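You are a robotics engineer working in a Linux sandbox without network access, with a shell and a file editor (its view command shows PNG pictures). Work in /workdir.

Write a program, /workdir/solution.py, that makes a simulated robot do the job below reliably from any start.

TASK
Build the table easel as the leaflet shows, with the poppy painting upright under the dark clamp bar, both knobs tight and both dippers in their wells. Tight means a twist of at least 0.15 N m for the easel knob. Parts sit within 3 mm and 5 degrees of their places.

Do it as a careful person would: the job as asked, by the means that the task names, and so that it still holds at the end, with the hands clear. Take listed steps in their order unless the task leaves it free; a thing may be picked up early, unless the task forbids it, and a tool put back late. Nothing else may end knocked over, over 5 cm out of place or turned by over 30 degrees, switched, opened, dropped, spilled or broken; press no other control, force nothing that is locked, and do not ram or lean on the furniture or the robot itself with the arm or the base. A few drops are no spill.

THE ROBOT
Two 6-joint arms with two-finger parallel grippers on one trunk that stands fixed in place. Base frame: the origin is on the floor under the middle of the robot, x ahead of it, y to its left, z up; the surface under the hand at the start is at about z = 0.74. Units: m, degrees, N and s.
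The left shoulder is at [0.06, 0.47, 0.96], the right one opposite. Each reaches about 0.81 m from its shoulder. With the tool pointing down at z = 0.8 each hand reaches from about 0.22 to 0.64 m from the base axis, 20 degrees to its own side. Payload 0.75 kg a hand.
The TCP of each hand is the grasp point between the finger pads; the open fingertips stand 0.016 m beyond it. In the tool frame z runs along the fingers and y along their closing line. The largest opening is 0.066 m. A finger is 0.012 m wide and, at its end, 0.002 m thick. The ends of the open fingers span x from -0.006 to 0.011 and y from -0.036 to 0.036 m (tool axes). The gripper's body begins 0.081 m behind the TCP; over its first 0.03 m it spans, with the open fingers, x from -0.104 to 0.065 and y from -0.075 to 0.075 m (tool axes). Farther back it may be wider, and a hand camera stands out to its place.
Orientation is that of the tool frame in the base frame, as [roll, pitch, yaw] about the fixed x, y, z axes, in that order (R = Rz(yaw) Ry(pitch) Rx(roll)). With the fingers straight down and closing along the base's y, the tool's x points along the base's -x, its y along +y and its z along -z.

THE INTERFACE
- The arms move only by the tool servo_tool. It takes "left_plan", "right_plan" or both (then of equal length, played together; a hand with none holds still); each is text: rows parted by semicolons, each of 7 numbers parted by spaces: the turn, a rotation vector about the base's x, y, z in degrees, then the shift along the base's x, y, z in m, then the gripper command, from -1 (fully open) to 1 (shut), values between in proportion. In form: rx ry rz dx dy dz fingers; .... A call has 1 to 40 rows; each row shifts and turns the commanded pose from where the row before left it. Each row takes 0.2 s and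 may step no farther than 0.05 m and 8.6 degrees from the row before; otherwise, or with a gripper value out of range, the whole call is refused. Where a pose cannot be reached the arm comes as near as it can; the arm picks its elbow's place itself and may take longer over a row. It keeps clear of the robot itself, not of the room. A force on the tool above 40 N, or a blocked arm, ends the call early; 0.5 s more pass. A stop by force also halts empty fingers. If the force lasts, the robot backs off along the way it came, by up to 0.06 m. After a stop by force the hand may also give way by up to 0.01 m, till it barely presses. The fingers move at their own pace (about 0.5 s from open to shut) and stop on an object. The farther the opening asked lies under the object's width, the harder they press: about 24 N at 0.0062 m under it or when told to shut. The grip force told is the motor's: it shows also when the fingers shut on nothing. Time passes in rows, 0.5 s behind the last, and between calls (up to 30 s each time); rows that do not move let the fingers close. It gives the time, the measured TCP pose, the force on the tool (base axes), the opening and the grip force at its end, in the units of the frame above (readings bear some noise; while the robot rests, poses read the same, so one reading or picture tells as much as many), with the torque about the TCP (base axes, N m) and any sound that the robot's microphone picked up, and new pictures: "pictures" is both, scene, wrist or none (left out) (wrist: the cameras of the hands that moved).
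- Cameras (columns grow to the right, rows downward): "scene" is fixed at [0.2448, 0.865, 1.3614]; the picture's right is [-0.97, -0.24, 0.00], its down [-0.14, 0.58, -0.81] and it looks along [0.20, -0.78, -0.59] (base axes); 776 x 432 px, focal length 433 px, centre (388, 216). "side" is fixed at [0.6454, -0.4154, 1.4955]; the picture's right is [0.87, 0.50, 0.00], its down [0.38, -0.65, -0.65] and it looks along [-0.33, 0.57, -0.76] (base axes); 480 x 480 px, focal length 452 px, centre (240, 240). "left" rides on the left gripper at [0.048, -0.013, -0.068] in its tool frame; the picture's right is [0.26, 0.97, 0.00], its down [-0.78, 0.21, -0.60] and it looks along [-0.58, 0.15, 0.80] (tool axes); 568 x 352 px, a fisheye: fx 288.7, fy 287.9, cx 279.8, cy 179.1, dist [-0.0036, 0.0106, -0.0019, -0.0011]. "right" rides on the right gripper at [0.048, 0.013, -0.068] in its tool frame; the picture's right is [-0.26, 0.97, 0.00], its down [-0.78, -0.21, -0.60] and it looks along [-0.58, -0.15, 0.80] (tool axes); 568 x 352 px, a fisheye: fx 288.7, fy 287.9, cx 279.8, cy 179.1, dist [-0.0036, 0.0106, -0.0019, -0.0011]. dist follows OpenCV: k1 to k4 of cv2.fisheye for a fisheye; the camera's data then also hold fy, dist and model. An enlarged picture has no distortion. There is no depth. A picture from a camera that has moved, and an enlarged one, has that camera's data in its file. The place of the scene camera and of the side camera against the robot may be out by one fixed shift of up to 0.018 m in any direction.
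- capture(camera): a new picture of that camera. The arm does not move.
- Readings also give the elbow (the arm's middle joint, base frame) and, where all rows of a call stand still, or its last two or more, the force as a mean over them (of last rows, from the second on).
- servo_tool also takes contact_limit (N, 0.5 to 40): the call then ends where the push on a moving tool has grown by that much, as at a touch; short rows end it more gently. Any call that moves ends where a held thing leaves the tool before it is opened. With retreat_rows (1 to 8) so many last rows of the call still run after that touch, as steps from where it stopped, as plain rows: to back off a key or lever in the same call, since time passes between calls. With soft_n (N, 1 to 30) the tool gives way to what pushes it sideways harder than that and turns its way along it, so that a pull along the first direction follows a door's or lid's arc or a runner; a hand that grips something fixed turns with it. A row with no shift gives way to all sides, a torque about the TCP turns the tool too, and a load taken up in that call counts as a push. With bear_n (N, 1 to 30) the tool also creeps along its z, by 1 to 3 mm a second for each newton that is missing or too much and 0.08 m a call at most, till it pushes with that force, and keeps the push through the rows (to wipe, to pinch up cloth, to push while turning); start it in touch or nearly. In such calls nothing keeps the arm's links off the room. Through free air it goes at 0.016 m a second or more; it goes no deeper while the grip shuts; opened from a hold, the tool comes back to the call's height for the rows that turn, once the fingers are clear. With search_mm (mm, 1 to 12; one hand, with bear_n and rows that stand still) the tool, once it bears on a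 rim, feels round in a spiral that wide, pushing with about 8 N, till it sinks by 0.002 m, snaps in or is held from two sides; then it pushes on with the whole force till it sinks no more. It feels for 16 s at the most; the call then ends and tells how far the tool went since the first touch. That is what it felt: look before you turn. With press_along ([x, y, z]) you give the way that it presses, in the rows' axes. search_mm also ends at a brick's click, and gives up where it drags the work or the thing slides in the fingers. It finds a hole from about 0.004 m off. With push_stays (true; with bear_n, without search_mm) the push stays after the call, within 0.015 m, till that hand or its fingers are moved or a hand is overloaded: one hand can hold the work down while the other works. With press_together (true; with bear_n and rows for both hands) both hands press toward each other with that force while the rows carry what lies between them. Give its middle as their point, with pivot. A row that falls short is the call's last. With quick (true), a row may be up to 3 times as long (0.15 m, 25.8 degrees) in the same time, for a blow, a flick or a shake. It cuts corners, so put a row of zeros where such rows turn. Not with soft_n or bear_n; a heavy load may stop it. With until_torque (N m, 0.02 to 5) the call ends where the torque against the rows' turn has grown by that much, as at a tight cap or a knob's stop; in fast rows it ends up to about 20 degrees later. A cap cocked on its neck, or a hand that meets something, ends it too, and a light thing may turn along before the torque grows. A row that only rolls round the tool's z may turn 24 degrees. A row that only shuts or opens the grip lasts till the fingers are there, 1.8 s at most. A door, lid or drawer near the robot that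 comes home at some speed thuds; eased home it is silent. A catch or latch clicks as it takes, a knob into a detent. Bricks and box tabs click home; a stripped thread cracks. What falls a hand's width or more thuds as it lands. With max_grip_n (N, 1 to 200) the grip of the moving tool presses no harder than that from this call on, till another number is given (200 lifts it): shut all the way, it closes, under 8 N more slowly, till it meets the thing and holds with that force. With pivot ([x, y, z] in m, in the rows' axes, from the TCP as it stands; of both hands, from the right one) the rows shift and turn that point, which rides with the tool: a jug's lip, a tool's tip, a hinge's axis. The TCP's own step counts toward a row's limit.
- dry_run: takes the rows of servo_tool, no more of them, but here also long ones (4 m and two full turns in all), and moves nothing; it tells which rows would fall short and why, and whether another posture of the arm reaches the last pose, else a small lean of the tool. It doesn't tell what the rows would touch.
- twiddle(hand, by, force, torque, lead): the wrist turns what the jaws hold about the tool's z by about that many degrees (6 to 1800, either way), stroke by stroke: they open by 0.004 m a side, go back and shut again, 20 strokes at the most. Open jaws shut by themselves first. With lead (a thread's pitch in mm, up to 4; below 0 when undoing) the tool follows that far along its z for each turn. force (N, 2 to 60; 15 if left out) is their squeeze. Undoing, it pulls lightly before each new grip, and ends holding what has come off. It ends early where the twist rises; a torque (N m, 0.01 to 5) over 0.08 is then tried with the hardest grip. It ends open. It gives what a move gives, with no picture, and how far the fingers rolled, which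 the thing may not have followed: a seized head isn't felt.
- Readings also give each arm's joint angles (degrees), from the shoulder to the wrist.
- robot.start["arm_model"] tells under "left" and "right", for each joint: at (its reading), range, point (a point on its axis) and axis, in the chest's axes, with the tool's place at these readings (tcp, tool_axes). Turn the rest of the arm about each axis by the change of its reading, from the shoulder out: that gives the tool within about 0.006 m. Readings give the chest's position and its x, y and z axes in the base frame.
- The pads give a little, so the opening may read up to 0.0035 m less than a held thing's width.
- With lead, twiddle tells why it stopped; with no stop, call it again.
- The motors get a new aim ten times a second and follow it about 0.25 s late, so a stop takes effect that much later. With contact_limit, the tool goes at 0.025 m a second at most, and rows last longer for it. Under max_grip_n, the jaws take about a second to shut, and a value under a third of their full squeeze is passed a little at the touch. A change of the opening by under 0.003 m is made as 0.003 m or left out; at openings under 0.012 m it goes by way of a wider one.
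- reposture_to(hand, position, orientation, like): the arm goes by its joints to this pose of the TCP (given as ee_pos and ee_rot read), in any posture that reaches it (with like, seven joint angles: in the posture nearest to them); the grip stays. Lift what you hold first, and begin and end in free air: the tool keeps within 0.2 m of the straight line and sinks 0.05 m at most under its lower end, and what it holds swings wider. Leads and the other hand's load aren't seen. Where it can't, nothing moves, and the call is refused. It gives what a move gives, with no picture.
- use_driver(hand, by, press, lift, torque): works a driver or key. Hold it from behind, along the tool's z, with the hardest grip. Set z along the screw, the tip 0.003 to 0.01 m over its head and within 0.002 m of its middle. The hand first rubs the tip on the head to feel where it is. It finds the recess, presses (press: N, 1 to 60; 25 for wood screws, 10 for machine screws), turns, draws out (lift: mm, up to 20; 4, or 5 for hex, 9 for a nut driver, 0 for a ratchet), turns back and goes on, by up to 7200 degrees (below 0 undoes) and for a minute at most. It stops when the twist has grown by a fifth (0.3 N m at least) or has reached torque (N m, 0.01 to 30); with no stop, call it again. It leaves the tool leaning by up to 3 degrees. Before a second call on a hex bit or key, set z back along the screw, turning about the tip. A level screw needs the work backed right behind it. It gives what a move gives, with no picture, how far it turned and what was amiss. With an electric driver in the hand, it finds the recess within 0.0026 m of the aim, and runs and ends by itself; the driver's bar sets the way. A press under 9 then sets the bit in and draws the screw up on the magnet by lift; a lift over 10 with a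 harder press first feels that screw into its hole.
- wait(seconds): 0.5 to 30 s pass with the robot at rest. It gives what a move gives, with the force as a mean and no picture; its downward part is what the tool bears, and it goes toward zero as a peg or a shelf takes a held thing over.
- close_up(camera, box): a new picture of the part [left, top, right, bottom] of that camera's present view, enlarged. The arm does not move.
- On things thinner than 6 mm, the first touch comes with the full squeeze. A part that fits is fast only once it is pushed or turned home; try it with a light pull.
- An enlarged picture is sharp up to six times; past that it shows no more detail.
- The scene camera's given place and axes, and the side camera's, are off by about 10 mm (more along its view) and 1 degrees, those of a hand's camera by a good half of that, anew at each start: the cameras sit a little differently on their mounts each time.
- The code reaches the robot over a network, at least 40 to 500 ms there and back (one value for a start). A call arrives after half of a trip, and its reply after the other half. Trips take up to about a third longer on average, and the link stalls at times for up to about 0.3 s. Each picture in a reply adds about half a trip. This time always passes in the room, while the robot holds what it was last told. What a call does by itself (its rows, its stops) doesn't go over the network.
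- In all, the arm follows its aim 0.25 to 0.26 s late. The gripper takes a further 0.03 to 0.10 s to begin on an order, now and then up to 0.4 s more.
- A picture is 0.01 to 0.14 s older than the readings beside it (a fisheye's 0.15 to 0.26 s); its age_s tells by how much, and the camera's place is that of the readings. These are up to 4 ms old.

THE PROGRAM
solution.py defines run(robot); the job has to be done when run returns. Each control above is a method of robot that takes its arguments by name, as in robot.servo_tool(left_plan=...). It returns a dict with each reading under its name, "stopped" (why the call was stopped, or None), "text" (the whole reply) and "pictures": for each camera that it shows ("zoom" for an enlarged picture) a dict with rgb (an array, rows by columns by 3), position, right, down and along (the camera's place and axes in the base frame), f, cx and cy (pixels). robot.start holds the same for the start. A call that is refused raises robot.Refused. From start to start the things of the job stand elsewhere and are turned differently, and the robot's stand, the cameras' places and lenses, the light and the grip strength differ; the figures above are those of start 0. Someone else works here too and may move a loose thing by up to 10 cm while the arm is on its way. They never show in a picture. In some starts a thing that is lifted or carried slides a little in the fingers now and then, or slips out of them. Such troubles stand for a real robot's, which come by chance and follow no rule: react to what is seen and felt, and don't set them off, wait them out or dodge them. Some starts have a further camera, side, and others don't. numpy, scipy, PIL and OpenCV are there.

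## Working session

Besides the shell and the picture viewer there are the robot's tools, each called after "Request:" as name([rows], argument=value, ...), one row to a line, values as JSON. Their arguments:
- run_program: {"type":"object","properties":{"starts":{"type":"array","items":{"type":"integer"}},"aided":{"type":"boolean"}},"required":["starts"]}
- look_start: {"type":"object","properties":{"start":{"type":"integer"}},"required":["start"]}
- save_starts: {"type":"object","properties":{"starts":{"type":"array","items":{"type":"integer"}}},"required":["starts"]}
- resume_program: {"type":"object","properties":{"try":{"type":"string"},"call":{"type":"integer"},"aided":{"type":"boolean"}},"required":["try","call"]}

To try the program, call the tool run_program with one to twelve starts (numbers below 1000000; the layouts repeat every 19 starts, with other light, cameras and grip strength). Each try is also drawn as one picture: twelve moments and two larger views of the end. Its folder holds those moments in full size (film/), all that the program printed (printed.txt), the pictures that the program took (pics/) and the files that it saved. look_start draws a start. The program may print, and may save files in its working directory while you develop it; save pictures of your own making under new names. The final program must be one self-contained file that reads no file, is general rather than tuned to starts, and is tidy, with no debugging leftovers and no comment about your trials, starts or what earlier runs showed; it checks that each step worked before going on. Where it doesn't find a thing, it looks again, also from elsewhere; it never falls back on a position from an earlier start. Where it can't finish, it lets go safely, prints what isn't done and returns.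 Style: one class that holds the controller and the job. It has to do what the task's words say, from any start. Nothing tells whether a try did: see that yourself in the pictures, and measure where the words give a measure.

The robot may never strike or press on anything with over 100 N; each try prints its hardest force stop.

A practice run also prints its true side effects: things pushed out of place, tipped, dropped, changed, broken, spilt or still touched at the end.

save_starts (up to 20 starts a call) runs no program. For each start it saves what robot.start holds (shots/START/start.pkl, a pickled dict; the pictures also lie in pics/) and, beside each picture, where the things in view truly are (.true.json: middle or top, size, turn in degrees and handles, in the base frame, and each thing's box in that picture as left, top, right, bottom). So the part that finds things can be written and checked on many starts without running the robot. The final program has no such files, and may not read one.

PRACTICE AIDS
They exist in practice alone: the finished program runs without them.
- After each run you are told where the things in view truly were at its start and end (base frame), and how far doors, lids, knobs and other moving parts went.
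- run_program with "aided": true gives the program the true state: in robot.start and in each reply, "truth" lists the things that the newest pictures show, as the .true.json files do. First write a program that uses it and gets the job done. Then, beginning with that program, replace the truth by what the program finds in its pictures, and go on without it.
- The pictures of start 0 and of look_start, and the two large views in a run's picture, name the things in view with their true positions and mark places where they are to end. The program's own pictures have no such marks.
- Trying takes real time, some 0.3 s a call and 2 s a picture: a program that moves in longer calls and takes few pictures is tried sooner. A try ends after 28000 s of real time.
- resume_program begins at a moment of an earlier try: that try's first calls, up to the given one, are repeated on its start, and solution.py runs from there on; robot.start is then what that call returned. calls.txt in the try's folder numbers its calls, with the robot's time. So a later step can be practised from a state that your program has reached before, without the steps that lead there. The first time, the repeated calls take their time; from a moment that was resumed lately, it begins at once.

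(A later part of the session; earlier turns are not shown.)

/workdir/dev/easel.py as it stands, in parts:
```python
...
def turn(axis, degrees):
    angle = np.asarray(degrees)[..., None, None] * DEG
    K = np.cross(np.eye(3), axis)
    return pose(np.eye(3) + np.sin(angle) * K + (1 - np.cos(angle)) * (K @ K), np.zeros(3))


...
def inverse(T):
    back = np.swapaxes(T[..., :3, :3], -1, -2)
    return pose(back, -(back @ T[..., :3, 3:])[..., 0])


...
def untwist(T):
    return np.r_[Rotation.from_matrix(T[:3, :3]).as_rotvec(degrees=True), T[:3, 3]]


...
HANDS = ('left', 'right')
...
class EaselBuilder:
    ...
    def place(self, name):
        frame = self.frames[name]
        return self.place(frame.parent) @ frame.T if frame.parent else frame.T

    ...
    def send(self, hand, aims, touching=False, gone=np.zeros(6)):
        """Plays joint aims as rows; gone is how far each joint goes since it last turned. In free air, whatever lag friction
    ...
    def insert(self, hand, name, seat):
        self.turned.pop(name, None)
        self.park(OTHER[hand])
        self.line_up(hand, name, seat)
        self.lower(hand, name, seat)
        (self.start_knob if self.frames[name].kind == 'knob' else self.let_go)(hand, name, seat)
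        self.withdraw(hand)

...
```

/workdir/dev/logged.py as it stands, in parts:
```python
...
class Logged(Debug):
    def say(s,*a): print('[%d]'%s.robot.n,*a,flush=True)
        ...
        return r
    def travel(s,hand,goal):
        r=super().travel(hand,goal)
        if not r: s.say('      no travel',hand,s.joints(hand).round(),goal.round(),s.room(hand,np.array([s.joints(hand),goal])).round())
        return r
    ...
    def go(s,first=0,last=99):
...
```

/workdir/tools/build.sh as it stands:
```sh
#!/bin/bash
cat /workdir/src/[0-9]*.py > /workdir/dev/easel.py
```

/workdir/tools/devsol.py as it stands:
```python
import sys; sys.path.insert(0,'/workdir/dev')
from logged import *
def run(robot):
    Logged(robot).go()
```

Request:
resume_program(try="033_start50", call=54)

```text
start 50: the program ran to its end; ended at 162 s after 27 calls; force stops 0; side effects: none; picture: runs/042_start50/film.png
truly, at the start (base frame, m): easel base middle [0.409, -0.049, 0.773], turned -93.0 degrees; easel post middle [0.409, 0.295, 0.773], turned -89.0 degrees; water dipper middle [0.29, -0.26, 0.769], turned -90.0 degrees; easel post middle [0.409, 0.245, 0.773], turned -89.0 degrees; water dipper middle [0.281, -0.389, 0.769], turned -167.0 degrees; easel ledge middle [0.363, -0.305, 0.776], turned -90.0 degrees; poppy painting middle [0.54, -0.305, 0.824], turned -90.0 degrees; easel clamp bar middle [0.459, -0.297, 0.771], turned -63.0 degrees; easel head rail middle [0.41, 0.185, 0.772], turned 1.0 degrees; easel knob middle [0.395, 0.103, 0.758], turned 30.0 degrees; easel knob middle [0.521, 0.118, 0.758], turned -89.0 degrees; easel parts board middle [0.405, -0.305, 0.759], turned -90.0 degrees; easel parts board middle [0.409, 0.205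, 0.752], turned -89.0 degrees; red painting shirt middle [0.562, -0.587, 0.762], its own corners (two of the hem, then the upper outer ends) [[0.542, -0.629, 0.741], [0.576, -0.594, 0.762], [0.495, -0.671, 0.743], [0.636, -0.619, 0.741]], the middle of its top edge [0.484, -0.487, 0.744], 24% lying open; easel leaflet middle [0.721, -0.104, 0.873], turned -82.0 degrees
truly, at the end (base frame, m): easel base middle [0.366, -0.049, 0.773], turned 76.0 degrees; easel post middle [0.409, 0.295, 0.773], turned -89.0 degrees; water dipper middle [0.29, -0.26, 0.769], turned -90.0 degrees; easel post middle [0.409, 0.245, 0.773], turned -89.0 degrees; water dipper middle [0.281, -0.389, 0.769], turned -167.0 degrees; easel ledge middle [0.363, -0.305, 0.776], turned -90.0 degrees; poppy painting middle [0.54, -0.305, 0.824], turned -90.0 degrees; easel clamp bar middle [0.459, -0.297, 0.771], turned -63.0 degrees; easel head rail middle [0.41, 0.185, 0.772], turned 1.0 degrees; easel knob middle [0.395, 0.103, 0.758], turned 30.0 degrees; easel knob middle [0.521, 0.118, 0.758], turned -89.0 degrees
 761.7] q [ 56.3  45.7  77.7   2.3  56.8 -29.9] lag [ 0.1 -2.2  0.4  0.  -0.3  0.1] [2.0, 3.3, -2.3]
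[64]     send right 2 () z 740.1 tool [340.6 -47.  761.8] q [ 56.3  45.6  77.8   2.3  56.8 -29.9] lag [ 0.1 -2.   0.1  0.  -0.3  0.1] [2.1, 2.6, -0.4]
[66]   closed [ 0.1 -0.2  0.1  0.3 -0.2 -0.1] [ 0.1 -0.5  0.1  0.1 -0.1 -0.1] 60.8 marks 83
[67]     send right 13 (False,) z 773.7 tool [336.2 -50.5 796.2] q [ 56.5  42.   77.4   2.5  62.3 -29.8] lag [-0.  -3.  -1.1 -0.2  0.1 -0.1] [0.1, 0.0, -8.2]
[69]   load kept [ 0.1 -0.5  0.1  0.1 -0.1 -0.1] blur 1.6 60.8
[69] set down [370. -57. 740.] 75
[71]     send right 49 (False,) z 792.1 tool [443.8 -77.2 813.2] q [ 45.7  49.7  58.7   2.   73.3 150.9] lag [-0.3 -1.9  5.   0.3 -5.4 -0.2] [1.1, 2.1, -1.3]
[73]   load MOVED [ 0.1 -0.8  0.1  0.2 -0.1 -0.3] blur 2.0 60.8
[74]     send right 8 (False,) z 751.6 tool [439.7 -82.  773.4] q [ 45.6  50.6  65.2   2.3  64.2 150.5] lag [-0.2  0.2 -0.3  0.4 -0.7 -0.2] [0.9, 0.5, -1.1]
[75]     send right 2 (False,) z 752.3 tool [441.  -79.2 773.6] q [ 45.4  50.6  65.2   3.2  63.5 150.1] lag [-0.   0.2 -1.1 -0.5  0.1  0.2] [-7.5, -6.5, -1.4]
[76]     send right 7 (True,) z 740.2 tool [444.6 -75.4 762.2] q [ 45.5  52.4  63.9   2.9  62.2 149.8] lag [ 0.2  0.   0.2 -0.4 -0.4  0.7] [-8.7, -9.3, 2.8]
[77]     send right 2 () z 739.7 tool [445.8 -75.6 762.4] q [ 45.5  52.5  63.8   2.5  62.2 150.5] lag [ 0.2  0.   0.3 -0.  -0.4  0. ] [-4.5, -5.8, 2.7]
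[78]     send right 10 (False,) z 739.7 tool [447.6 -73.2 811.1] q [ 45.5  48.2  62.2   2.6  67.7 150.6] lag [ 0.1 -2.9  0.6 -0.1  0.1 -0.1] [0.8, 0.1, -4.8]
== s5 call 80 t=156 cpu=1
ALL DONE
[81]     send right 24 (False,) z 739.7 tool [ 342.  -443.5 1182.5] q [  5.2 -22.3  90.7   3.   93.8   0.6] lag [-0.7 -3.9  4.9 -0.4 -3.6 -1.1] [5.0, 1.5, 3.5]
```

```bash
cd /workdir && grep -v '^$' runs/042*/printed.txt | cut -c1-220 | head -45
```

```text
[54] STEP 5 standing the base
[54] pick base right skew 0 merit 2.47 [ -3. -75.  22.] [ 0. -0. -1.]
[55]     send right 2 () z 739.7 tool [ 339.6 -448.1 1175.6] q [  4.4 -24.4  93.9   3.   91.3  -0.5] lag [ 0.1 -1.2  0.1 -0.1 -0.4  0.1] [4.3, 0.8, 4.2]
[56]     send right 27 (False,) z 739.7 tool [338.  -46.9 809.1] q [ 56.7  40.9  76.8   2.8  62.7 -29.7] lag [-0.2 -0.6 -0.2  0.1 -0.7 -0.7] [-3.8, -6.0, 2.6]
[59]     send right 7 (False,) z 740.1 tool [340.7 -49.3 783.1] q [ 56.1  42.9  78.4   2.4  58.7 -30.5] lag [-0.   0.4 -0.4 -0.1 -0.3  0.3] [0.9, 0.9, 1.7]
[62]     send right 6 (False,) z 740.1 tool [343.1 -46.7 761.8] q [ 56.1  45.6  77.8   2.3  56.3 -30.2] lag [ 0.3 -0.1 -0.4 -0.  -0.2  0.4] [-2.0, -4.5, 2.7]
[63]     send right 2 (False,) z 740.1 tool [340.6 -47.  761.7] q [ 56.3  45.7  77.7   2.3  56.8 -29.9] lag [ 0.1 -2.2  0.4  0.  -0.3  0.1] [2.0, 3.3, -2.3]
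[64]     send right 2 () z 740.1 tool [340.6 -47.  761.8] q [ 56.3  45.6  77.8   2.3  56.8 -29.9] lag [ 0.1 -2.   0.1  0.  -0.3  0.1] [2.1, 2.6, -0.4]
[66]   closed [ 0.1 -0.2  0.1  0.3 -0.2 -0.1] [ 0.1 -0.5  0.1  0.1 -0.1 -0.1] 60.8 marks 83
[67]     send right 13 (False,) z 773.7 tool [336.2 -50.5 796.2] q [ 56.5  42.   77.4   2.5  62.3 -29.8] lag [-0.  -3.  -1.1 -0.2  0.1 -0.1] [0.1, 0.0, -8.2]
[69]   load kept [ 0.1 -0.5  0.1  0.1 -0.1 -0.1] blur 1.6 60.8
[69] set down [370. -57. 740.] 75
[71]     send right 49 (False,) z 792.1 tool [443.8 -77.2 813.2] q [ 45.7  49.7  58.7   2.   73.3 150.9] lag [-0.3 -1.9  5.   0.3 -5.4 -0.2] [1.1, 2.1, -1.3]
[73]   load MOVED [ 0.1 -0.8  0.1  0.2 -0.1 -0.3] blur 2.0 60.8
[74]     send right 8 (False,) z 751.6 tool [439.7 -82.  773.4] q [ 45.6  50.6  65.2   2.3  64.2 150.5] lag [-0.2  0.2 -0.3  0.4 -0.7 -0.2] [0.9, 0.5, -1.1]
[75]     send right 2 (False,) z 752.3 tool [441.  -79.2 773.6] q [ 45.4  50.6  65.2   3.2  63.5 150.1] lag [-0.   0.2 -1.1 -0.5  0.1  0.2] [-7.5, -6.5, -1.4]
[76]     send right 7 (True,) z 740.2 tool [444.6 -75.4 762.2] q [ 45.5  52.4  63.9   2.9  62.2 149.8] lag [ 0.2  0.   0.2 -0.4 -0.4  0.7] [-8.7, -9.3, 2.8]
[77]     send right 2 () z 739.7 tool [445.8 -75.6 762.4] q [ 45.5  52.5  63.8   2.5  62.2 150.5] lag [ 0.2  0.   0.3 -0.  -0.4  0. ] [-4.5, -5.8, 2.7]
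[78]     send right 10 (False,) z 739.7 tool [447.6 -73.2 811.1] q [ 45.5  48.2  62.2   2.6  67.7 150.6] lag [ 0.1 -2.9  0.6 -0.1  0.1 -0.1] [0.8, 0.1, -4.8]
== s5 call 80 t=156 cpu=1
ALL DONE
[81]     send right 24 (False,) z 739.7 tool [ 342.  -443.5 1182.5] q [  5.2 -22.3  90.7   3.   93.8   0.6] lag [-0.7 -3.9  4.9 -0.4 -3.6 -1.1] [5.0, 1.5, 3.5]
```

```bash
cd /workdir && grep '== s11' runs/033_start44/printed.txt; cat > solution.py <<'EOF'
import sys; sys.path.insert(0,'/workdir/dev')
from logged import *
class L(Logged):
    def swing(s,hand,seat,grip,a,b,press=-5.):
        r=super().swing(hand,seat,grip,a,b,press)
        if abs(a-b)>20: s.say('    swing',a,b,press,untwist(inverse(s.place('mast')@seat@turn(Z,b))@s.place(hand)@inverse(grip)).round(1),s.reply[hand+'_force'])
        return r
    def regrip_knob(s,hand,name,grip,angle):
        r=super().regrip_knob(hand,name,grip,angle); s.say('    regrip',r,untwist(inverse(s.place(name))@s.place(hand)@inverse(grip)).round(1)); return r
def run(robot):
    b=L(robot,'/workdir/runs/033_start44/ck_s11.pk'); b.go(12,13)
EOF
```

```text
== s11 call 600 t=1000 cpu=217
```

Request:
resume_program(try="033_start44", call=600)

```text
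start 44: the program ran to its end; ended at 1815 s after 427 calls; force stops 6, the hardest at 40 N; side effects: none; picture: runs/043_start44/film.png
truly, at the start (base frame, m): easel base middle [0.53, 0.017, 0.773], turned -100.0 degrees; easel post middle [0.507, 0.356, 0.773], turned -88.0 degrees; water dipper middle [0.393, -0.149, 0.769], turned 20.0 degrees; easel post middle [0.509, 0.306, 0.773], turned -88.0 degrees; water dipper middle [0.377, -0.281, 0.769], turned -96.0 degrees; easel ledge middle [0.454, -0.243, 0.776], turned -96.0 degrees; poppy painting middle [0.63, -0.261, 0.824], turned -96.0 degrees; easel clamp bar middle [0.555, -0.278, 0.769], turned 87.0 degrees; easel head rail middle [0.51, 0.246, 0.772], turned 2.0 degrees; easel knob middle [0.538, 0.187, 0.758], turned -155.0 degrees; easel knob middle [0.623, 0.181, 0.758], turned -88.0 degrees; easel parts board middle [0.496, -0.248, 0.759], turned -96.0 degrees; easel parts board middle [0.51, 0.266, 0.752], turned -88.0 degrees
truly, at the end (base frame, m): easel base middle [0.458, 0.023, 0.773], turned 0.0 degrees; easel post middle [0.533, 0.053, 0.896], turned -90.0 degrees; water dipper middle [0.393, -0.149, 0.769], turned 20.0 degrees; easel post middle [0.384, 0.053, 0.897], turned 180.0 degrees; water dipper middle [0.377, -0.281, 0.769], turned -96.0 degrees; easel ledge middle [0.458, 0.031, 0.815], turned 0.0 degrees; poppy painting middle [0.458, 0.041, 0.893], turned 0.0 degrees; easel clamp bar middle [0.459, 0.063, 0.971], turned 0.0 degrees; easel head rail middle [0.459, 0.076, 1.011], turned 0.0 degrees; easel knob middle [0.534, 0.077, 1.026], turned 178.0 degrees; easel knob middle [0.385, 0.078, 1.027], turned -60.0 degrees
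0 -5.0 [ 0.3  0.3 -0.1  0.   0.2  0.7] [4.1, -3.3, -0.6]
[953]     regrip True [-0.2  0.1  0.  -0.7  0.4  0.9]
[954]     swing 0 -210 1 [-0.5 -0.6  0.8  0.1 -0.5  0.4] [8.2, -8.6, 4.6]
[956]     swing -210 0 -5.0 [ 0.1  0.2  0.2 -0.5 -0.2  5.1] [5.8, -5.4, 0.9]
[961]     regrip True [ 0.5  0.2  0.1 -0.7  1.3 -0.9]
[962]     swing 0 -210 1 [-0.4 -0.3  0.1  0.4  0.3 -1.1] [8.1, -8.7, 4.3]
[964]     swing -210 0 -5.0 [-0.   0.4 -0.7  0.   1.5  2.9] [7.5, -7.9, 2.5]
[969]     regrip True [ 0.1  0.   0.1 -1.  -0.3 -1.3]
[970]     swing 0 -210 1 [-0.7 -0.9  0.3 -0.1 -0.3 -1.2] [6.6, -5.8, 1.5]
[972]     swing -210 0 -5.0 [-0.2  0.2 -0.6 -1.  -0.7  3.7] [6.0, -4.4, 0.6]
[977]     regrip True [ 0.3 -0.1  0.3  0.7  0.3 -3.1]
[978]     swing 0 -210 1 [-0.3 -0.5  0.5 -0.8 -0.4 -3.1] [8.8, -8.0, 4.7]
[980]     swing -210 0 -5.0 [ 0.4  0.2 -0.1  0.1  1.4  0.2] [0.5, -0.7, -2.8]
[983]     regrip True [0.  0.  0.1 0.2 1.  0.3]
[984]     swing 0 -210 1 [-0.7 -0.8  0.8 -0.9  0.5  0.2] [8.7, -7.8, 3.4]
[986]     swing -210 0 -5.0 [-0.1  0.2 -0.1  0.5 -1.3  5.4] [2.5, -1.1, -1.1]
[990]     regrip True [-0.1 -0.2  0.1 -0.8 -0.9  0.7]
[991]     swing 0 -180.0 1 [-0.9 -0.9  0.7  0.2 -0.5  1.5] [-2.5, 4.4, -0.1]
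[995]    stroke 2040.0 [-0.02, -0.0, -0.02, 0.01, -0.01] 0.04 [27.1, 49.9]
[997]     swing -210.0 0 -5.0 [-0.1 -0.  -0.3  0.3 -0.4  5.9] [6.5, -5.7, 1.2]
[1001]     regrip True [ 0.1 -0.3  0.  -1.2  0.2 -0.9]
[1019]    stroke 2184.0 [0.01, 0.01, -0.01, -0.01, 0.0, 0.02, 0.01, 0.01, 0.04, 0.04, 0.02, -0.01, 0.08, 0.06, 0.13, 0.18, 0.33, 0.34] 0.04 [26.4, 49.9]
[1021]     swing -144 -105 -5.0 [-0.7  0.3  0.  -1.5 -1.2  0.8] [9.9, -8.2, 4.1]
[1026]   inspect True [0.52 0.42 0.5  0.28 0.49 0.44]
[1026]   seated True [-0.4 -0.1  0.  -0.1  0.   0.6]
== s13 call 1026 t=1811 cpu=11
ALL DONE
```

```bash
cd /workdir; grep -v '^$' runs/043*/printed.txt | cut -c1-160 | head -150
```

```text
[600] STEP 12 fitting the knob
[600] pick knob 2 left skew 0 merit 1.62 [-0.  1. 20.] [ 0.17 -0.62 -0.77]
[616]   closed [-0.2  0.1  0.  -0.3  0.  -0.4] [-0.4 -1.2  0.1 -0.7 -0.5 -1.4] 26.4 marks 40
[619]   load kept [-0.4 -1.2  0.1 -0.7 -0.5 -1.4] blur 1.1 26.4
[622]   load kept [-0.4 -1.2  0.1 -0.7 -0.5 -1.4] blur 1.2 26.4
[625]   load MOVED [-0.4 -0.2  0.2 -1.1 -0.4 -0.6] blur 1.6 26.4
[627]   load kept [-0.4 -0.2  0.2 -1.1 -0.4 -0.6] blur 1.7 26.4
[630]   inspect True [1.01 0.95 2.03 0.71 1.05 0.53]
[633]   inspect True [1.74 1.28 4.48 0.73 1.81 0.57]
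[636]   inspect True [1.4  0.97 4.47 0.47 0.9  0.51]
[638]       settle knob 2 True 2 made good 5.8 [ 0.4 -0.1  0.2  1.1  2.8 -2. ]
[640]   load kept [-4.   2.7  3.2 -1.3 -1.2  0.5] blur 1.7 26.4
[644]       came 8 [ 0.1 -0.2 -0.1  0.3 -0.   0. ]
[645]       slid 5 [ 0.1 -0.9 -0.5  2.2 -0.7  2.4] [2.4, -1.7, 9.4]
[647]   load kept [-4.   2.7  3.2 -1.3 -1.2  0.5] blur 1.7 26.4
[648]       slid 3 [-0.  -0.9 -0.3  2.3 -0.4  4.3] [1.3, 0.3, 9.8]
[651]   inspect True [1.12 0.79 4.5  0.44 1.24 0.53]
[651]   on stud True [-0.  -0.9 -0.3  2.3 -0.4  7.3] [-0.4 -1.  -0.7  1.3 -2.   7.7]
[651]   lowered [-0.4 -1.  -0.7  1.3 -2.   7.7] [0.6, -0.1, 8.8]
[653]     swing 0 -90 3 [ 0.4 -0.5 -0.1  0.8 -1.   0.8] [-9.1, 3.0, 1.1]
[655]     swing -90 0 -5.0 [ 0.1  0.  -0.2 -0.9  0.2  3.7] [-5.9, 7.0, -2.0]
[657]   strokes left 105 lean 40 -2.09 90
[670]       settle left True 6 made good 9.1 [ 0.1 -0.4  0.3  1.   0.3  0.8]
[671]     swing -60 0 -5.0 [ 0.4 -0.1 -0.4 -1.2 -1.2  3.7] [-8.0, 8.8, -3.5]
[676]     regrip True [ 0.   0.   0.3 -0.6  0.2 -1.7]
[677]     swing 0 -105 1 [-0.6 -0.1  0.  -0.7 -0.6 -1.2] [-10.2, 3.4, -1.9]
[677]    stroke 195 [0.06] 0.13 [27.1, 49.9]
[679]     swing -105 0 -5.0 [-0.1 -0.1 -0.2 -0.2 -0.1  4.6] [-8.8, 8.9, -3.3]
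[683]     regrip True [-0.  -0.1  0.2 -0.3 -0.1 -0. ]
[684]     swing 0 -105 1 [-0.2 -0.2  0.5  1.2 -0.5 -0.2] [-9.9, 3.3, -0.1]
[684]    stroke 300 [0.07] 0.16 [26.6, 49.9]
[686]     swing -105 0 -5.0 [ 0.   0.2 -0.3 -0.7 -0.5  3.9] [-7.1, 8.2, -3.4]
[691]     regrip True [-0.2 -0.  -0.1 -0.9 -1.1 -0.5]
[692]     swing 0 -105 1 [ 0.  -0.2  0.7  0.7 -0.4 -0.9] [-10.1, 3.9, -0.2]
[694]     swing -105 0 -5.0 [ 0.4  0.2 -0.2 -1.   1.3  1.3] [-7.2, 8.1, -4.2]
[697]     regrip True [ 0.2  0.3 -0.3 -0.7  0.4  0.8]
[698]     swing 0 -105 1 [-0.3 -0.3  0.7  0.8  1.7  1.1] [-11.1, 3.1, -0.3]
[700]     swing -105 0 -5.0 [ 0.2  0.2 -0.2  1.  -1.4  4.4] [-8.1, 8.7, -3.4]
[707]     regrip True [-0.4 -0.4 -0.3  0.6 -2.7  3.9]
[708]     swing 0 -105 1 [-0.5 -0.1  0.  -0.7  0.6  4.3] [-10.8, 4.5, 0.0]
[710]     swing -105 0 -5.0 [-0.2 -0.2 -0.5  0.1 -0.2  8.5] [-7.5, 8.1, -3.4]
[714]     regrip True [ 0.1 -0.1  0.4 -0.6  0.8 -1.5]
[715]     swing 0 -105 1 [-0.3  0.1  0.4 -0.2 -0.5 -0.2] [-10.2, 3.9, -2.1]
[717]     swing -105 0 -5.0 [ 0.1  0.2 -0.2 -1.1 -0.4  4.1] [-7.2, 7.8, -3.0]
[724]     regrip True [-0.1 -0.3  0.2  0.5 -0.1  2.2]
[725]     swing 0 -105 1 [-0.7  0.1  0.3 -0.9 -0.7  1.8] [-11.5, 3.3, -3.1]
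[727]     swing -105 0 -5.0 [-0.2 -0.  -0.5 -1.   0.   9. ] [-8.6, 8.3, -3.1]
[733]       settle left False 4 made good 4.7 [ 0.3 -0.2 -0.3 -2.3 -0.3 -3.9]
[734]     regrip True [-0.5 -0.2  0.  -0.6 -1.1  7.9]
[735]     swing 0 -105 1 [-0.7 -0.3  0.4 -0.5 -0.   4.4] [-10.3, 4.9, 0.9]
[737]     swing -105 0 -5.0 [-0.6 -0.3 -0.3  0.4 -0.1 10.8] [-8.3, 8.6, -3.1]
[742]     regrip True [-0.   0.   0.4 -0.8 -0.3  2.9]
[743]     swing 0 -105 1 [-0.6 -0.2  0.4 -0.6  0.   2.4] [-11.2, 2.5, -0.9]
[745]     swing -105 0 -5.0 [-0.2 -0.4 -0.1 -0.6 -0.2  8.3] [-8.3, 8.8, -4.5]
[749]     regrip True [ 0.3 -0.2  0.1  0.6  0.4 -1.3]
[750]     swing 0 -105 1 [-0.4  0.1  0.3 -0.5  0.6 -1.2] [-10.8, 2.7, -1.7]
[752]     swing -105 0 -5.0 [-0.   0.3  0.1  0.2  0.5  4.2] [-7.5, 9.0, -3.5]
[758]       settle left True 4 made good 5.7 [-0.   0.1  0.2  1.5 -0.   0.7]
[759]     regrip True [ 0.1  0.2 -0.1 -0.6  0.2 -1.2]
[760]     swing 0 -105 1 [-0.7  0.   0.4 -1.8  0.4  1.8] [-10.8, 3.6, -3.9]
[762]     swing -105 0 -5.0 [-0.3 -0.2 -0.   1.3  1.6 10.5] [-8.1, 8.5, -3.2]
[766]     regrip True [ 0.  -0.2  0.  -0.6 -0.2 -1.2]
[767]     swing 0 -105 1 [-0.8 -0.1  0.2  0.6  0.3 -0.9] [-11.8, 3.2, -2.2]
[769]     swing -105 0 -5.0 [ 0.   0.4 -0.2 -1.4 -1.2  4.3] [-8.3, 8.4, -3.0]
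[774]       settle left True 3 made good 6.9 [ 0.   0.   0.1 -0.1 -0.3  0.4]
[775]     regrip True [-0.  -0.  -0.1 -0.3  0.1  0.9]
[776]     swing 0 -105 1 [-1.  -0.1  0.1 -0.9 -0.3  4.9] [-10.3, 4.1, -3.1]
[778]     swing -105 0 -5.0 [-0.6 -0.6 -0.1 -0.9  0.7 11.8] [-7.4, 8.9, -4.2]
[782]     regrip True [-0.1 -0.  -0.1 -0.3 -1.5  1. ]
[783]     swing 0 -105 1 [-0.4  0.1  0.5  0.3 -0.2 -0.4] [-10.8, 4.2, -1.8]
[785]     swing -105 0 -5.0 [ 0.1  0.3 -0.3 -1.2 -0.7  5.8] [-7.9, 8.3, -4.1]
[791]     regrip True [-0.  -0.4 -0.1  0.8 -0.9  1.1]
[792]     swing 0 -105 1 [-0.6 -0.3  0.3  0.  -0.8  0.3] [-9.4, 3.5, -0.7]
[794]     swing -105 0 -5.0 [ 0.   0.1 -0.2 -0.2  0.1  5.8] [-8.2, 8.2, -2.8]
[800]       settle left False 4 made good 6.9 [ 0.1 -0.   0.5  2.6 -0.5  2.2]
[801]     regrip True [ 0.1  0.1 -0.3 -0.5 -0.3 -3. ]
[802]     swing 0 -105 1 [-1.3 -0.6  0.5 -0.4  1.7  3.8] [-11.2, 2.8, -3.0]
[804]     swing -105 0 -5.0 [-0.7 -0.6 -0.1  1.9 -0.1 12.8] [-7.1, 8.1, -4.5]
[811]     regrip True [ 0.   0.1 -0.1  0.5  0.4 -2.3]
[812]     swing 0 -105 1 [-1.  -0.   0.1 -0.8  0.1  1.3] [-10.3, 2.5, -4.8]
[814]     swing -105 0 -5.0 [-0.4 -0.3 -0.2  0.4 -0.1  9.3] [-7.9, 8.7, -3.3]
[818]     regrip True [ 0.1 -0.1 -0.1  0.2  0.3 -1.7]
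[819]     swing 0 -105 1 [-0.7 -0.1  0.2  0.4 -0.4 -1.4] [-10.6, 3.5, -1.7]
[821]     swing -105 0 -5.0 [-0.1 -0.1 -0.4  0.2  1.   5.5] [-7.4, 9.1, -3.2]
[827]       settle left False 4 made good 6.0 [ 0.1 -0.3 -0.2 -3.   0.6 -2.2]
[828]     regrip True [-0.2 -0.2  0.1  0.3  0.9  4.2]
[829]     swing 0 -30.0 1 [-0.5 -0.3  0.7  0.5 -0.2  3. ] [6.3, -6.0, 3.1]
[839]    stroke 2085.0 [-0.09, -0.12, -0.15, -0.12, -0.09, -0.04, 0.01, 0.0, -0.04, 0.02, 0.06] 0.15 [26.4, 49.9]
[841]     swing -105.0 0 -5.0 [-0.5 -0.4 -0.  -1.2  0.9 10.9] [-8.0, 7.5, -3.2]
[845]     regrip True [ 0.2 -0.3 -0.2  0.8  0.2 -0.9]
[859]    stroke 2190.0 [-0.04, -0.05, -0.04, -0.06, -0.1, -0.13, -0.08, -0.04, -0.06, 0.03, 0.06, 0.12, 0.29, 0.24] 0.15 [26.8, 49.9]
[861]     swing -105 -60 -5.0 [-0.3  0.5  0.  -1.2  1.7 -3.1] [10.3, -5.5, -0.2]
[866]   inspect True [0.64 0.47 0.5  0.39 0.41 0.64]
[866]   seated True [ 0.   0.1 -0.   0.2  0.3 -0.8]
== s12 call 866 t=1468 cpu=7
[866] STEP 13 fitting the knob
[866] pick knob 1 left skew 0 merit 2.04 [-0.  0. 20.] [-0.5  -0.   -0.87]
[881]   closed [-0.2  0.1  0.1 -0.3  0.6 -0.3] [-0.1 -0.9  0.1 -0.5  0.1 -0.4] 26.4 marks 41
[884]   load kept [-0.1 -0.9  0.1 -0.5  0.1 -0.4] blur 1.1 26.4
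[887]   load kept [-0.1 -0.9  0.1 -0.5  0.1 -0.4] blur 1.2 26.4
[889]   load kept [-0.1 -0.9  0.1 -0.5  0.1 -0.4] blur 1.3 26.4
[892]   inspect True [0.93 0.83 1.76 0.53 0.93 0.49]
[895]   inspect True [1.55 1.31 4.36 0.77 1.67 1.03]
[898]   inspect True [0.69 0.82 4.36 0.43 0.66 0.48]
[901]   load kept [-1.9  4.1  1.  -0.8 -0.6  0. ] blur 1.5 26.4
[905]       came 7 [ 0.  -0.2  0.  -0.4  0.4 -0.1]
[906]       slid 5 [ 0.1 -0.1 -0.1 -0.8  1.   1.1] [0.4, -1.2, 7.4]
[908]   load MOVED [-2.2  7.8  1.3 -1.3 -0.6  0.4] blur 1.8 26.6
[909]       slid 3 [ 0.3 -0.2 -0.2  0.8  0.5  2.8] [-0.4, -0.4, 8.1]
[912]   inspect True [0.95 0.98 4.48 0.9  1.11 0.51]
[912]   on stud True [ 0.3 -0.2 -0.2  0.8  0.5  5.8] [-0.1  0.1 -0.4  1.4 -1.   6.3]
[912]   lowered [-0.1  0.1 -0.4  1.4 -1.   6.3] [-0.5, -0.2, 10.0]
[914]     swing 0 -150 3 [ 0.4 -0.4  0.7 -0.5  1.  -0.2] [-7.3, 5.2, 2.2]
[916]     swing -150 0 -5.0 [ 0.2 -0.   0.2 -1.3  1.7  4.8] [-2.8, 6.6, -2.4]
[918]   strokes left 210 lean 0 -0.28 150
[927]     swing -105 0 -5.0 [ 1.  -0.6 -0.2  0.5  0.1  5.3] [1.0, -0.1, -2.7]
[932]     regrip True [-0.1  0.1 -0.4 -0.2 -0.  -0.7]
[933]     swing 0 -210 1 [-0.6 -0.3  0.4  0.7  0.8 -1.2] [5.6, -7.1, 2.2]
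[933]    stroke 360 [-0.03] 0.08 [26.6, 49.9]
[935]     swing -210 0 -5.0 [-0.3  0.6 -0.3  0.3 -0.5  2.1] [8.1, -7.5, 3.0]
[939]     regrip True [-0.  -0.1  0.4 -0.3  0.3  0.8]
[940]     swing 0 -210 1 [-0.7 -1.   1.1  0.5 -0.3  0.4] [6.0, -4.3, 1.1]
[940]    stroke 570 [-0.02] 0.07 [26.6, 49.9]
[942]     swing -210 0 -5.0 [-0.  -0.1 -0.2 -1.  -1.5  4.1] [9.0, -7.4, 3.2]
[946]       settle left True 2 made good 5.8 [-0.2 -0.1 -0.1 -0.   0.1  0.2]
[947]     regrip True [ 0.1  0.3  0.1  0.3  0.4 -0.4]
[948]     swing 0 -210 1 [-0.3 -0.1  0.2  0.1 -0.7 -1.1] [6.9, -6.6, 4.4]
[950]     swing -210 0 -5.0 [ 0.3  0.3 -0.1  0.   0.2  0.7] [4.1, -3.3, -0.6]
[953]     regrip True [-0.2  0.1  0.  -0.7  0.4  0.9]
[954]     swing 0 -210 1 [-0.5 -0.6  0.8  0.1 -0.5  0.4] [8.2, -8.6, 4.6]
[956]     swing -210 0 -5.0 [ 0.1  0.2  0.2 -0.5 -0.2  5.1] [5.8, -5.4, 0.9]
[961]     regrip True [ 0.5  0.2  0.1 -0.7  1.3 -0.9]
[962]     swing 0 -210 1 [-0.4 -0.3  0.1  0.4  0.3 -1.1] [8.1, -8.7, 4.3]
[964]     swing -210 0 -5.0 [-0.   0.4 -0.7  0.   1.5  2.9] [7.5, -7.9, 2.5]
[969]     regrip True [ 0.1  0.   0.1 -1.  -0.3 -1.3]
[970]     swing 0 -210 1 [-0.7 -0.9  0.3 -0.1 -0.3 -1.2] [6.6, -5.8, 1.5]
[972]     swing -210 0 -5.0 [-0.2  0.2 -0.6 -1.  -0.7  3.7] [6.0, -4.4, 0.6]
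[977]     regrip True [ 0.3 -0.1  0.3  0.7  0.3 -3.1]
[978]     swing 0 -210 1 [-0.3 -0.5  0.5 -0.8 -0.4 -3.1] [8.8, -8.0, 4.7]
[980]     swing -210 0 -5.0 [ 0.4  0.2 -0.1  0.1  1.4  0.2] [0.5, -0.7, -2.8]
[983]     regrip True [0.  0.  0.1 0.2 1.  0.3]
[984]     swing 0 -210 1 [-0.7 -0.8  0.8 -0.9  0.5  0.2] [8.7, -7.8, 3.4]
[986]     swing -210 0 -5.0 [-0.1  0.2 -0.1  0.5 -1.3  5.4] [2.5, -1.1, -1.1]
[990]     regrip True [-0.1 -0.2  0.1 -0.8 -0.9  0.7]
[991]     swing 0 -180.0 1 [-0.9 -0.9  0.7  0.2 -0.5  1.5] [-2.5, 4.4, -0.1]
[995]    stroke 2040.0 [-0.02, -0.0, -0.02, 0.01, -0.01] 0.04 [27.1, 49.9]
[997]     swing -210.0 0 -5.0 [-0.1 -0.  -0.3  0.3 -0.4  5.9] [6.5, -5.7, 1.2]
[1001]     regrip True [ 0.1 -0.3  0.  -1.2  0.2 -0.9]
[1019]    stroke 2184.0 [0.01, 0.01, -0.01, -0.01, 0.0, 0.02, 0.01, 0.01, 0.04, 0.04, 0.02, -0.01, 0.08, 0.06, 0.13, 0.18, 0.33, 0.34] 0.04 [26.4, 49.9]
[1021]     swing -144 -105 -5.0 [-0.7  0.3  0.  -1.5 -1.2  0.8] [9.9, -8.2, 4.1]
```

```bash
cd /workdir && python3 - <<'EOF'
p='dev/logged.py'; t=open(p).read()
t=t.replace('''    def travel(s,hand,goal):''','''    def send(s,hand,aims,touching=False,gone=np.zeros(6)):
        A=s.arms[hand]; before=np.r_[A.aim,A.read]; r=super().send(hand,aims,touching,gone)
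        with open('sends.txt','a') as f: print(s.robot.n,HANDS.index(hand),int(touching),int(r),int(bool(A.load)),len(aims),*np.round(np.r_[before,aims[-1],A.read,gone],2),file=f)
        return r
    def next_stop(s):
        r=super().next_stop()
        if r is not s.site: s.say('stopover',r[:2,3].round())
        return r
    def travel(s,hand,goal):''')
open(p,'w').write(t)
EOF
cp tools/devsol.py solution.py; tools/build.sh; cat tools/brief.sh
```

```text
#!/bin/bash
# brief.sh RUN start... : condensed log
r=$1; shift
for k in "$@"; do echo "--- $k"; grep -E "${P:-STEP|pick|lowered|seated|etback|!!|handover|set down|search|strokes|Error|DONE|refit|site|no travel|refused}" /workdir/runs/${r}_start$k/printed.txt | sed -E "s/'//g; s/ +/ /g; s/\(the readings.*//" | cut -c1-${W:-150} | uniq | head -n ${N:-60}; done
```

Request:
run_program(starts=[57,58,59,60,62,63,65,68,70,72,73,74])

```text
start 57: the program ran to its end; ended at 1675 s after 930 calls; force stops 0; side effects: none; picture: runs/044_start57/film.png
truly, at the start (base frame, m): easel base middle [0.443, 0.13, 0.773], turned -85.0 degrees; easel post middle [0.405, 0.495, 0.773], turned -90.0 degrees; water dipper middle [0.284, -0.076, 0.769], turned -92.0 degrees; easel post middle [0.405, 0.445, 0.773], turned -90.0 degrees; water dipper middle [0.281, -0.166, 0.769], turned -92.0 degrees; easel ledge middle [0.356, -0.123, 0.776], turned -92.0 degrees; poppy painting middle [0.533, -0.128, 0.824], turned -92.0 degrees; easel clamp bar middle [0.475, -0.118, 0.764], turned -82.0 degrees; easel head rail middle [0.405, 0.385, 0.772], turned 0.0 degrees; easel knob middle [0.456, 0.314, 0.758], turned -57.0 degrees; easel knob middle [0.517, 0.289, 0.758], turned 86.0 degrees; easel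 parts board middle [0.398, -0.125, 0.759], turned -92.0 degrees; easel parts board middle [0.405, 0.405, 0.752], turned -90.0 degrees
truly, at the end (base frame, m): easel base middle [0.339, 0.173, 0.773], turned -88.0 degrees; easel post middle [0.367, 0.249, 0.896], turned -178.0 degrees; water dipper middle [0.265, 0.206, 0.769], turned 68.0 degrees; easel post middle [0.372, 0.1, 0.896], turned -178.0 degrees; water dipper middle [0.267, 0.137, 0.769], turned -150.0 degrees; easel ledge middle [0.348, 0.173, 0.815], turned -88.0 degrees; poppy painting middle [0.357, 0.176, 0.893], turned -88.0 degrees; easel clamp bar middle [0.379, 0.174, 0.971], turned -88.0 degrees; easel head rail middle [0.391, 0.175, 1.011], turned 92.0 degrees; easel knob middle [0.396, 0.101, 1.026], turned 30.0 degrees; easel knob middle [0.392, 0.249, 1.026], turned 142.0 degrees; easel parts board middle [0.405, 0.405, 0.752], turned -90.0 degrees

[851]   inspect True [0.41 0.44 1.95 0.88 0.32 0.38]
[854]   inspect True [0.31 0.33 1.94 0.64 0.25 0.32]
[857]   load kept [-0.2  1.1  0.  -0.6 -0.1  0.5] blur 1.0 40.5
[869]       came 15 [-0.2 -0.1 -0.3  0.6 -0.5  0.3]
[870]       slid 9 [ 0.4 -0.1  0.4 -0.3  0.6 -0.4] [-0.2, -1.9, 3.5]
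[871]       slid -1 [0.2 0.1 0.2 0.7 1.  1. ] [-4.4, 5.5, 5.7]
[873]   load kept [-0.2  1.1  0.  -0.6 -0.1  0.5] blur 1.1 40.5
[874]       slid -3 [ 0.4 -0.   0.4  0.8  1.2  2.8] [-1.0, -1.3, 13.2]
[874]   lowered [ 0.4 -0.   0.4  0.8  1.2 -0.2] [-1.0, -1.3, 13.2]
[881]   inspect True [0.47 0.39 0.5  0.38 0.34 0.55]
[881]   seated True [-0.5 -0.1  0.  -0.   0.5 -1.3]
== s14 call 881 t=1589 cpu=194
[881] STEP 15 fitting the dipper
[881] pick dipper 1 right skew 0 merit 2.25 [ 0. -0. 38.] [ 0.3  -0.17 -0.94]
[892]   closed [-0.3 -0.   0.1  0.2 -0.8 -0. ] [-0.5  0.2  0.2  0.  -0.1 -1.5] 41.1 marks 43
[895]   load kept [-0.5  0.2  0.2  0.  -0.1 -1.5] blur 1.0 41.1
[899]   load kept [-0.5  0.2  0.2  0.  -0.1 -1.5] blur 1.1 41.1
[901]   load kept [-0.5  0.2  0.2  0.  -0.1 -1.5] blur 1.1 41.1
[904]   inspect True [0.4  0.43 1.75 0.55 0.28 0.45]
[907]   inspect True [0.49 0.57 4.36 0.78 0.31 1.08]
[909]   load kept [-0.3  0.7  0.1 -3.9 -0.2 -2.2] blur 2.2 41.1
[917]       came 10 [ 0.1 -0.2  0.2  0.8 -0.3  1.8]
[918]       slid 9 [ 0.   0.3 -0.3 -0.2  0.5  0.8] [0.4, 3.4, 2.1]
[919]       slid -1 [ 0.2  0.8 -0.2 -2.1  1.   3.3] [-3.2, -6.5, 4.6]
[921]   load lostmeas [-0.1  0.4  0.   0.9  0.1 -1.9] blur 1.8 41.1
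[922]       slid -3 [ 0.3  0.4 -0.1  0.8  0.7  2.9] [-5.2, -14.5, 5.8]
[922]   lowered [ 0.3  0.4 -0.1  0.8  0.7 -0.1] [-5.2, -14.5, 5.8]
[929]   inspect True [0.47 0.39 0.5  0.39 0.31 0.53]
[929]   seated True [-0.2  0.1  0.  -0.1  0.2 -1.6]
== s15 call 929 t=1671 cpu=198
ALL DONE

start 58: the program ran to its end; ended at 2214 s after 1080 calls; force stops 0; side effects: none; picture: runs/044_start58/film.png
truly, at the start (base frame, m): easel base middle [0.513, 0.148, 0.773], turned -82.0 degrees; easel post middle [0.49, 0.511, 0.773], turned -82.0 degrees; water dipper middle [0.385, -0.093, 0.769], turned -84.0 degrees; easel post middle [0.497, 0.462, 0.773], turned -82.0 degrees; water dipper middle [0.394, -0.182, 0.769], turned -84.0 degrees; easel ledge middle [0.462, -0.13, 0.776], turned -84.0 degrees; poppy painting middle [0.639, -0.113, 0.824], turned -84.0 degrees; easel clamp bar middle [0.54, -0.123, 0.771], turned -84.0 degrees; easel head rail middle [0.505, 0.402, 0.772], turned 8.0 degrees; easel knob middle [0.545, 0.343, 0.758], turned -166.0 degrees; easel knob middle [0.623, 0.35, 0.758], turned -82.0 degrees; easel parts board middle [0.502, 0.422, 0.752], turned -82.0 degrees; easel parts board middle [0.504, -0.126, 0.759], turned -84.0 degrees
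truly, at the end (base frame, m): easel base middle [0.438, 0.135, 0.773], turned 14.0 degrees; easel post middle [0.358, 0.146, 0.896], turned -76.0 degrees; water dipper middle [0.422, 0.054, 0.769], turned -116.0 degrees; easel post middle [0.502, 0.183, 0.896], turned -166.0 degrees; water dipper middle [0.49, 0.072, 0.769], turned -33.0 degrees; easel ledge middle [0.436, 0.143, 0.815], turned 15.0 degrees; poppy painting middle [0.432, 0.152, 0.893], turned 15.0 degrees; easel clamp bar middle [0.428, 0.174, 0.971], turned 14.0 degrees; easel head rail middle [0.424, 0.186, 1.011], turned -166.0 degrees; easel knob middle [0.352, 0.169, 1.026], turned 8.0 degrees; easel knob middle [0.496, 0.206, 1.026], turned -84.0 degrees
ur 3.2 41.0
[1011]       slid -3 [ 0.5 -0.5 -0.   1.5  1.3  4.3] [-5.4, -6.5, 6.8]
[1011]   lowered [ 0.5 -0.5 -0.   1.5  1.3  1.3] [-5.4, -6.5, 6.8]
[1018]   inspect True [1.44 1.18 2.06 0.81 1.09 1.9 ]
[1021]   inspect True [1.39 1.15 2.06 0.73 0.93 0.89]
[1024]   inspect True [0.88 1.01 2.87 1.53 0.68 1.7 ]
[1027]   inspect True [0.46 0.48 2.87 0.44 0.37 0.31]
[1027]   seated True [-0.2  0.1  0.  -0.2 -0.1 -0.4]
== s14 call 1027 t=2108 cpu=234
[1027] STEP 15 fitting the dipper
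[1027] pick dipper 1 right skew 0 merit 2.69 [-3. -5. 35.] [ 0.25  0.43 -0.87]
[1039]   closed [ 0.  -0.2 -0.   0.2  0.9 -0.4] [-0.4  0.1 -0.2 -0.1 -0.4 -0.6] 41.1 marks 24
[1042]   load kept [-0.4  0.1 -0.2 -0.1 -0.4 -0.6] blur 2.3 41.1
[1045]   load kept [-0.4  0.1 -0.2 -0.1 -0.4 -0.6] blur 2.7 41.1
[1047]   load kept [-0.4  0.1 -0.2 -0.1 -0.4 -0.6] blur 3.1 41.1
[1050]   inspect False [3.55 2.42 1.74 1.58 2.21 0.81]
[1050]   inspect False [3.55 2.42 1.74 1.58 2.21 0.81]
[1053]   inspect True [0.56 0.49 1.74 0.53 0.49 0.42]
[1056]   inspect True [0.41 0.37 1.74 0.29 0.27 0.33]
[1059]   load kept [-0.   0.5 -0.   0.4 -0.2 -1.7] blur 1.2 41.1
[1063]       came 7 [-0.1  0.   0.2 -0.3 -0.1 -1.7]
[1064]       slid 9 [ 0.   0.1  0.2 -0.1 -0.1  0.4] [-0.9, -3.1, 4.4]
[1065]       slid -1 [ 0.8 -0.2 -0.2  1.2  2.7  6.7] [-3.0, -2.6, 7.4]
[1067]   load MOVED [ 0.1  0.2  0.   1.6 -0.  -1.9] blur 3.2 41.1
[1068]       slid 0 [ 0.7 -0.6 -0.2  2.3  4.6  4.4] [3.9, 5.5, 5.4]
[1069]       slid -5 [ 0.9 -0.8  0.   2.5  4.6  7.6] [3.4, 3.9, 8.6]
[1069]   lowered [ 0.9 -0.8  0.   2.5  4.6  3.1] [3.4, 3.9, 8.6]
[1076]   inspect True [0.55 0.44 0.5  0.33 0.37 1.37]
[1079]   inspect True [0.54 0.41 0.5  0.28 0.36 0.93]
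[1079]   seated True [ 0.3 -0.  -0.  -0.1 -0.3  1.3]
== s15 call 1079 t=2209 cpu=236
ALL DONE

start 59: the program ran to its end; ended at 2356 s after 1043 calls; force stops 0; side effects: none; picture: runs/044_start59/film.png
truly, at the start (base frame, m): easel base middle [0.548, 0.116, 0.773], turned -94.0 degrees; easel post middle [0.549, 0.481, 0.773], turned -85.0 degrees; water dipper middle [0.426, -0.039, 0.769], turned 160.0 degrees; easel post middle [0.553, 0.432, 0.773], turned -85.0 degrees; water dipper middle [0.437, -0.159, 0.769], turned 147.0 degrees; easel ledge middle [0.511, -0.135, 0.776], turned -89.0 degrees; poppy painting middle [0.688, -0.131, 0.824], turned -89.0 degrees; easel clamp bar middle [0.623, -0.168, 0.768], turned 81.0 degrees; easel head rail middle [0.558, 0.372, 0.772], turned 5.0 degrees; easel knob middle [0.558, 0.322, 0.758], turned 116.0 degrees; easel knob middle [0.674, 0.314, 0.758], turned -85.0 degrees; easel parts board middle [0.553, -0.134, 0.759], turned -89.0 degrees; easel parts board middle [0.557, 0.392, 0.752], turned -85.0 degrees
truly, at the end (base frame, m): easel base middle [0.448, 0.146, 0.773], turned -3.0 degrees; easel post middle [0.524, 0.173, 0.896], turned 178.0 degrees; water dipper middle [0.48, 0.07, 0.769], turned 173.0 degrees; easel post middle [0.375, 0.18, 0.896], turned 177.0 degrees; water dipper middle [0.41, 0.074, 0.769], turned -160.0 degrees; easel ledge middle [0.449, 0.154, 0.815], turned -3.0 degrees; poppy painting middle [0.449, 0.164, 0.893], turned -3.0 degrees; easel clamp bar middle [0.451, 0.186, 0.971], turned -3.0 degrees; easel head rail middle [0.45, 0.198, 1.011], turned -2.0 degrees; easel knob middle [0.525, 0.197, 1.026], turned 125.0 degrees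; easel knob middle [0.376, 0.204, 1.026], turned -21.0 degrees
 -0.3  0.3 -0.3 -0.2] blur 1.6 40.9
[962]       slid -3 [ 0.  -0.2 -0.2  0.3 -0.4  2.1] [-1.3, 1.0, 6.3]
[962]   lowered [ 0.  -0.2 -0.2  0.3 -0.4 -0.9] [-1.3, 1.0, 6.3]
[970]   inspect True [0.47 0.39 0.5  0.28 0.47 0.59]
[970]   seated True [ 0.5  0.   0.   0.1 -0.2 -0.4]
== s14 call 970 t=2180 cpu=300
[970] STEP 15 fitting the dipper
[970] pick dipper 1 right skew 0 merit 2.66 [-0. -1. 38.] [ 0.13  0.48 -0.87]
[982]   closed [ 0.1  0.  -0.2  0.3 -0.1 -0.5] [ 0.2 -0.2 -0.1  0.7  0.1 -0.4] 41.4 marks 42
[985]   load kept [ 0.2 -0.2 -0.1  0.7  0.1 -0.4] blur 1.0 41.4
[988]   load kept [ 0.2 -0.2 -0.1  0.7  0.1 -0.4] blur 1.1 41.4
[990]   load kept [ 0.2 -0.2 -0.1  0.7  0.1 -0.4] blur 1.3 41.4
[993]   inspect True [0.41 0.5  1.74 0.41 0.42 0.42]
[997]   inspect False [0.41 0.5  1.74 0.4  0.41 0.42]
[1000]   inspect False [0.41 0.49 1.74 0.4  0.41 0.41]
[1003]   inspect False [0.41 0.49 1.74 0.4  0.4  0.41]
[1006]   inspect True [0.49 0.86 4.36 0.86 0.6  1.41]
[1009]   load kept [ 1.4 -2.1 -0.8 -0.7  1.3 -0.7] blur 2.6 41.4
[1017]       came 11 [ 0.3  0.2  0.1  0.1 -0.3  1.5]
[1018]       slid 9 [ 0.   0.3  0.1 -1.2 -0.1 -0.1] [-2.6, -4.4, 1.3]
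[1019]       slid -1 [ 0.1 -0.1  0.1 -0.3  0.7  2.8] [-1.5, -4.9, 2.9]
[1021]   load kept [ 1.4 -2.1 -0.8 -0.7  1.3 -0.7] blur 2.6 41.4
[1022]       slid -3 [ 0.1 -0.2  0.1 -0.2  1.1  4.7] [-5.3, -6.7, 4.2]
[1022]   lowered [ 0.1 -0.2  0.1 -0.2  1.1  1.7] [-5.3, -6.7, 4.2]
[1029]   inspect True [1.22 1.14 2.06 2.07 1.79 1.72]
[1032]   inspect True [1.6  1.07 2.87 0.72 1.37 2.01]
[1035]   inspect True [1.26 0.87 2.87 0.6  1.04 1.49]
[1038]   inspect True [0.71 0.74 3.5  0.68 1.62 1.16]
[1041]   inspect True [0.57 0.59 3.5  0.39 0.52 0.43]
[1041]   seated True [-3.1 -0.1  0.3  0.5 -0.9 -2.5]
== s15 call 1041 t=2341 cpu=304
ALL DONE

start 60: the program ran to its end; ended at 2137 s after 1189 calls; force stops 0; side effects: none; picture: runs/044_start60/film.png
truly, at the start (base frame, m): easel base middle [0.57, 0.044, 0.773], turned 93.0 degrees; easel post middle [0.518, 0.404, 0.773], turned -93.0 degrees; water dipper middle [0.38, -0.173, 0.769], turned -87.0 degrees; easel post middle [0.515, 0.354, 0.773], turned -93.0 degrees; water dipper middle [0.377, -0.064, 0.76], turned 44.0 degrees; easel ledge middle [0.455, -0.215, 0.776], turned -87.0 degrees; poppy painting middle [0.632, -0.207, 0.824], turned -87.0 degrees; easel clamp bar middle [0.533, -0.211, 0.771], turned -87.0 degrees; easel head rail middle [0.511, 0.294, 0.772], turned -3.0 degrees; easel knob middle [0.471, 0.178, 0.754], turned 22.0 degrees; easel knob middle [0.617, 0.22, 0.758], turned -93.0 degrees; easel parts board middle [0.497, -0.213, 0.759], turned -87.0 degrees; easel parts board middle [0.512, 0.314, 0.752], turned -93.0 degrees
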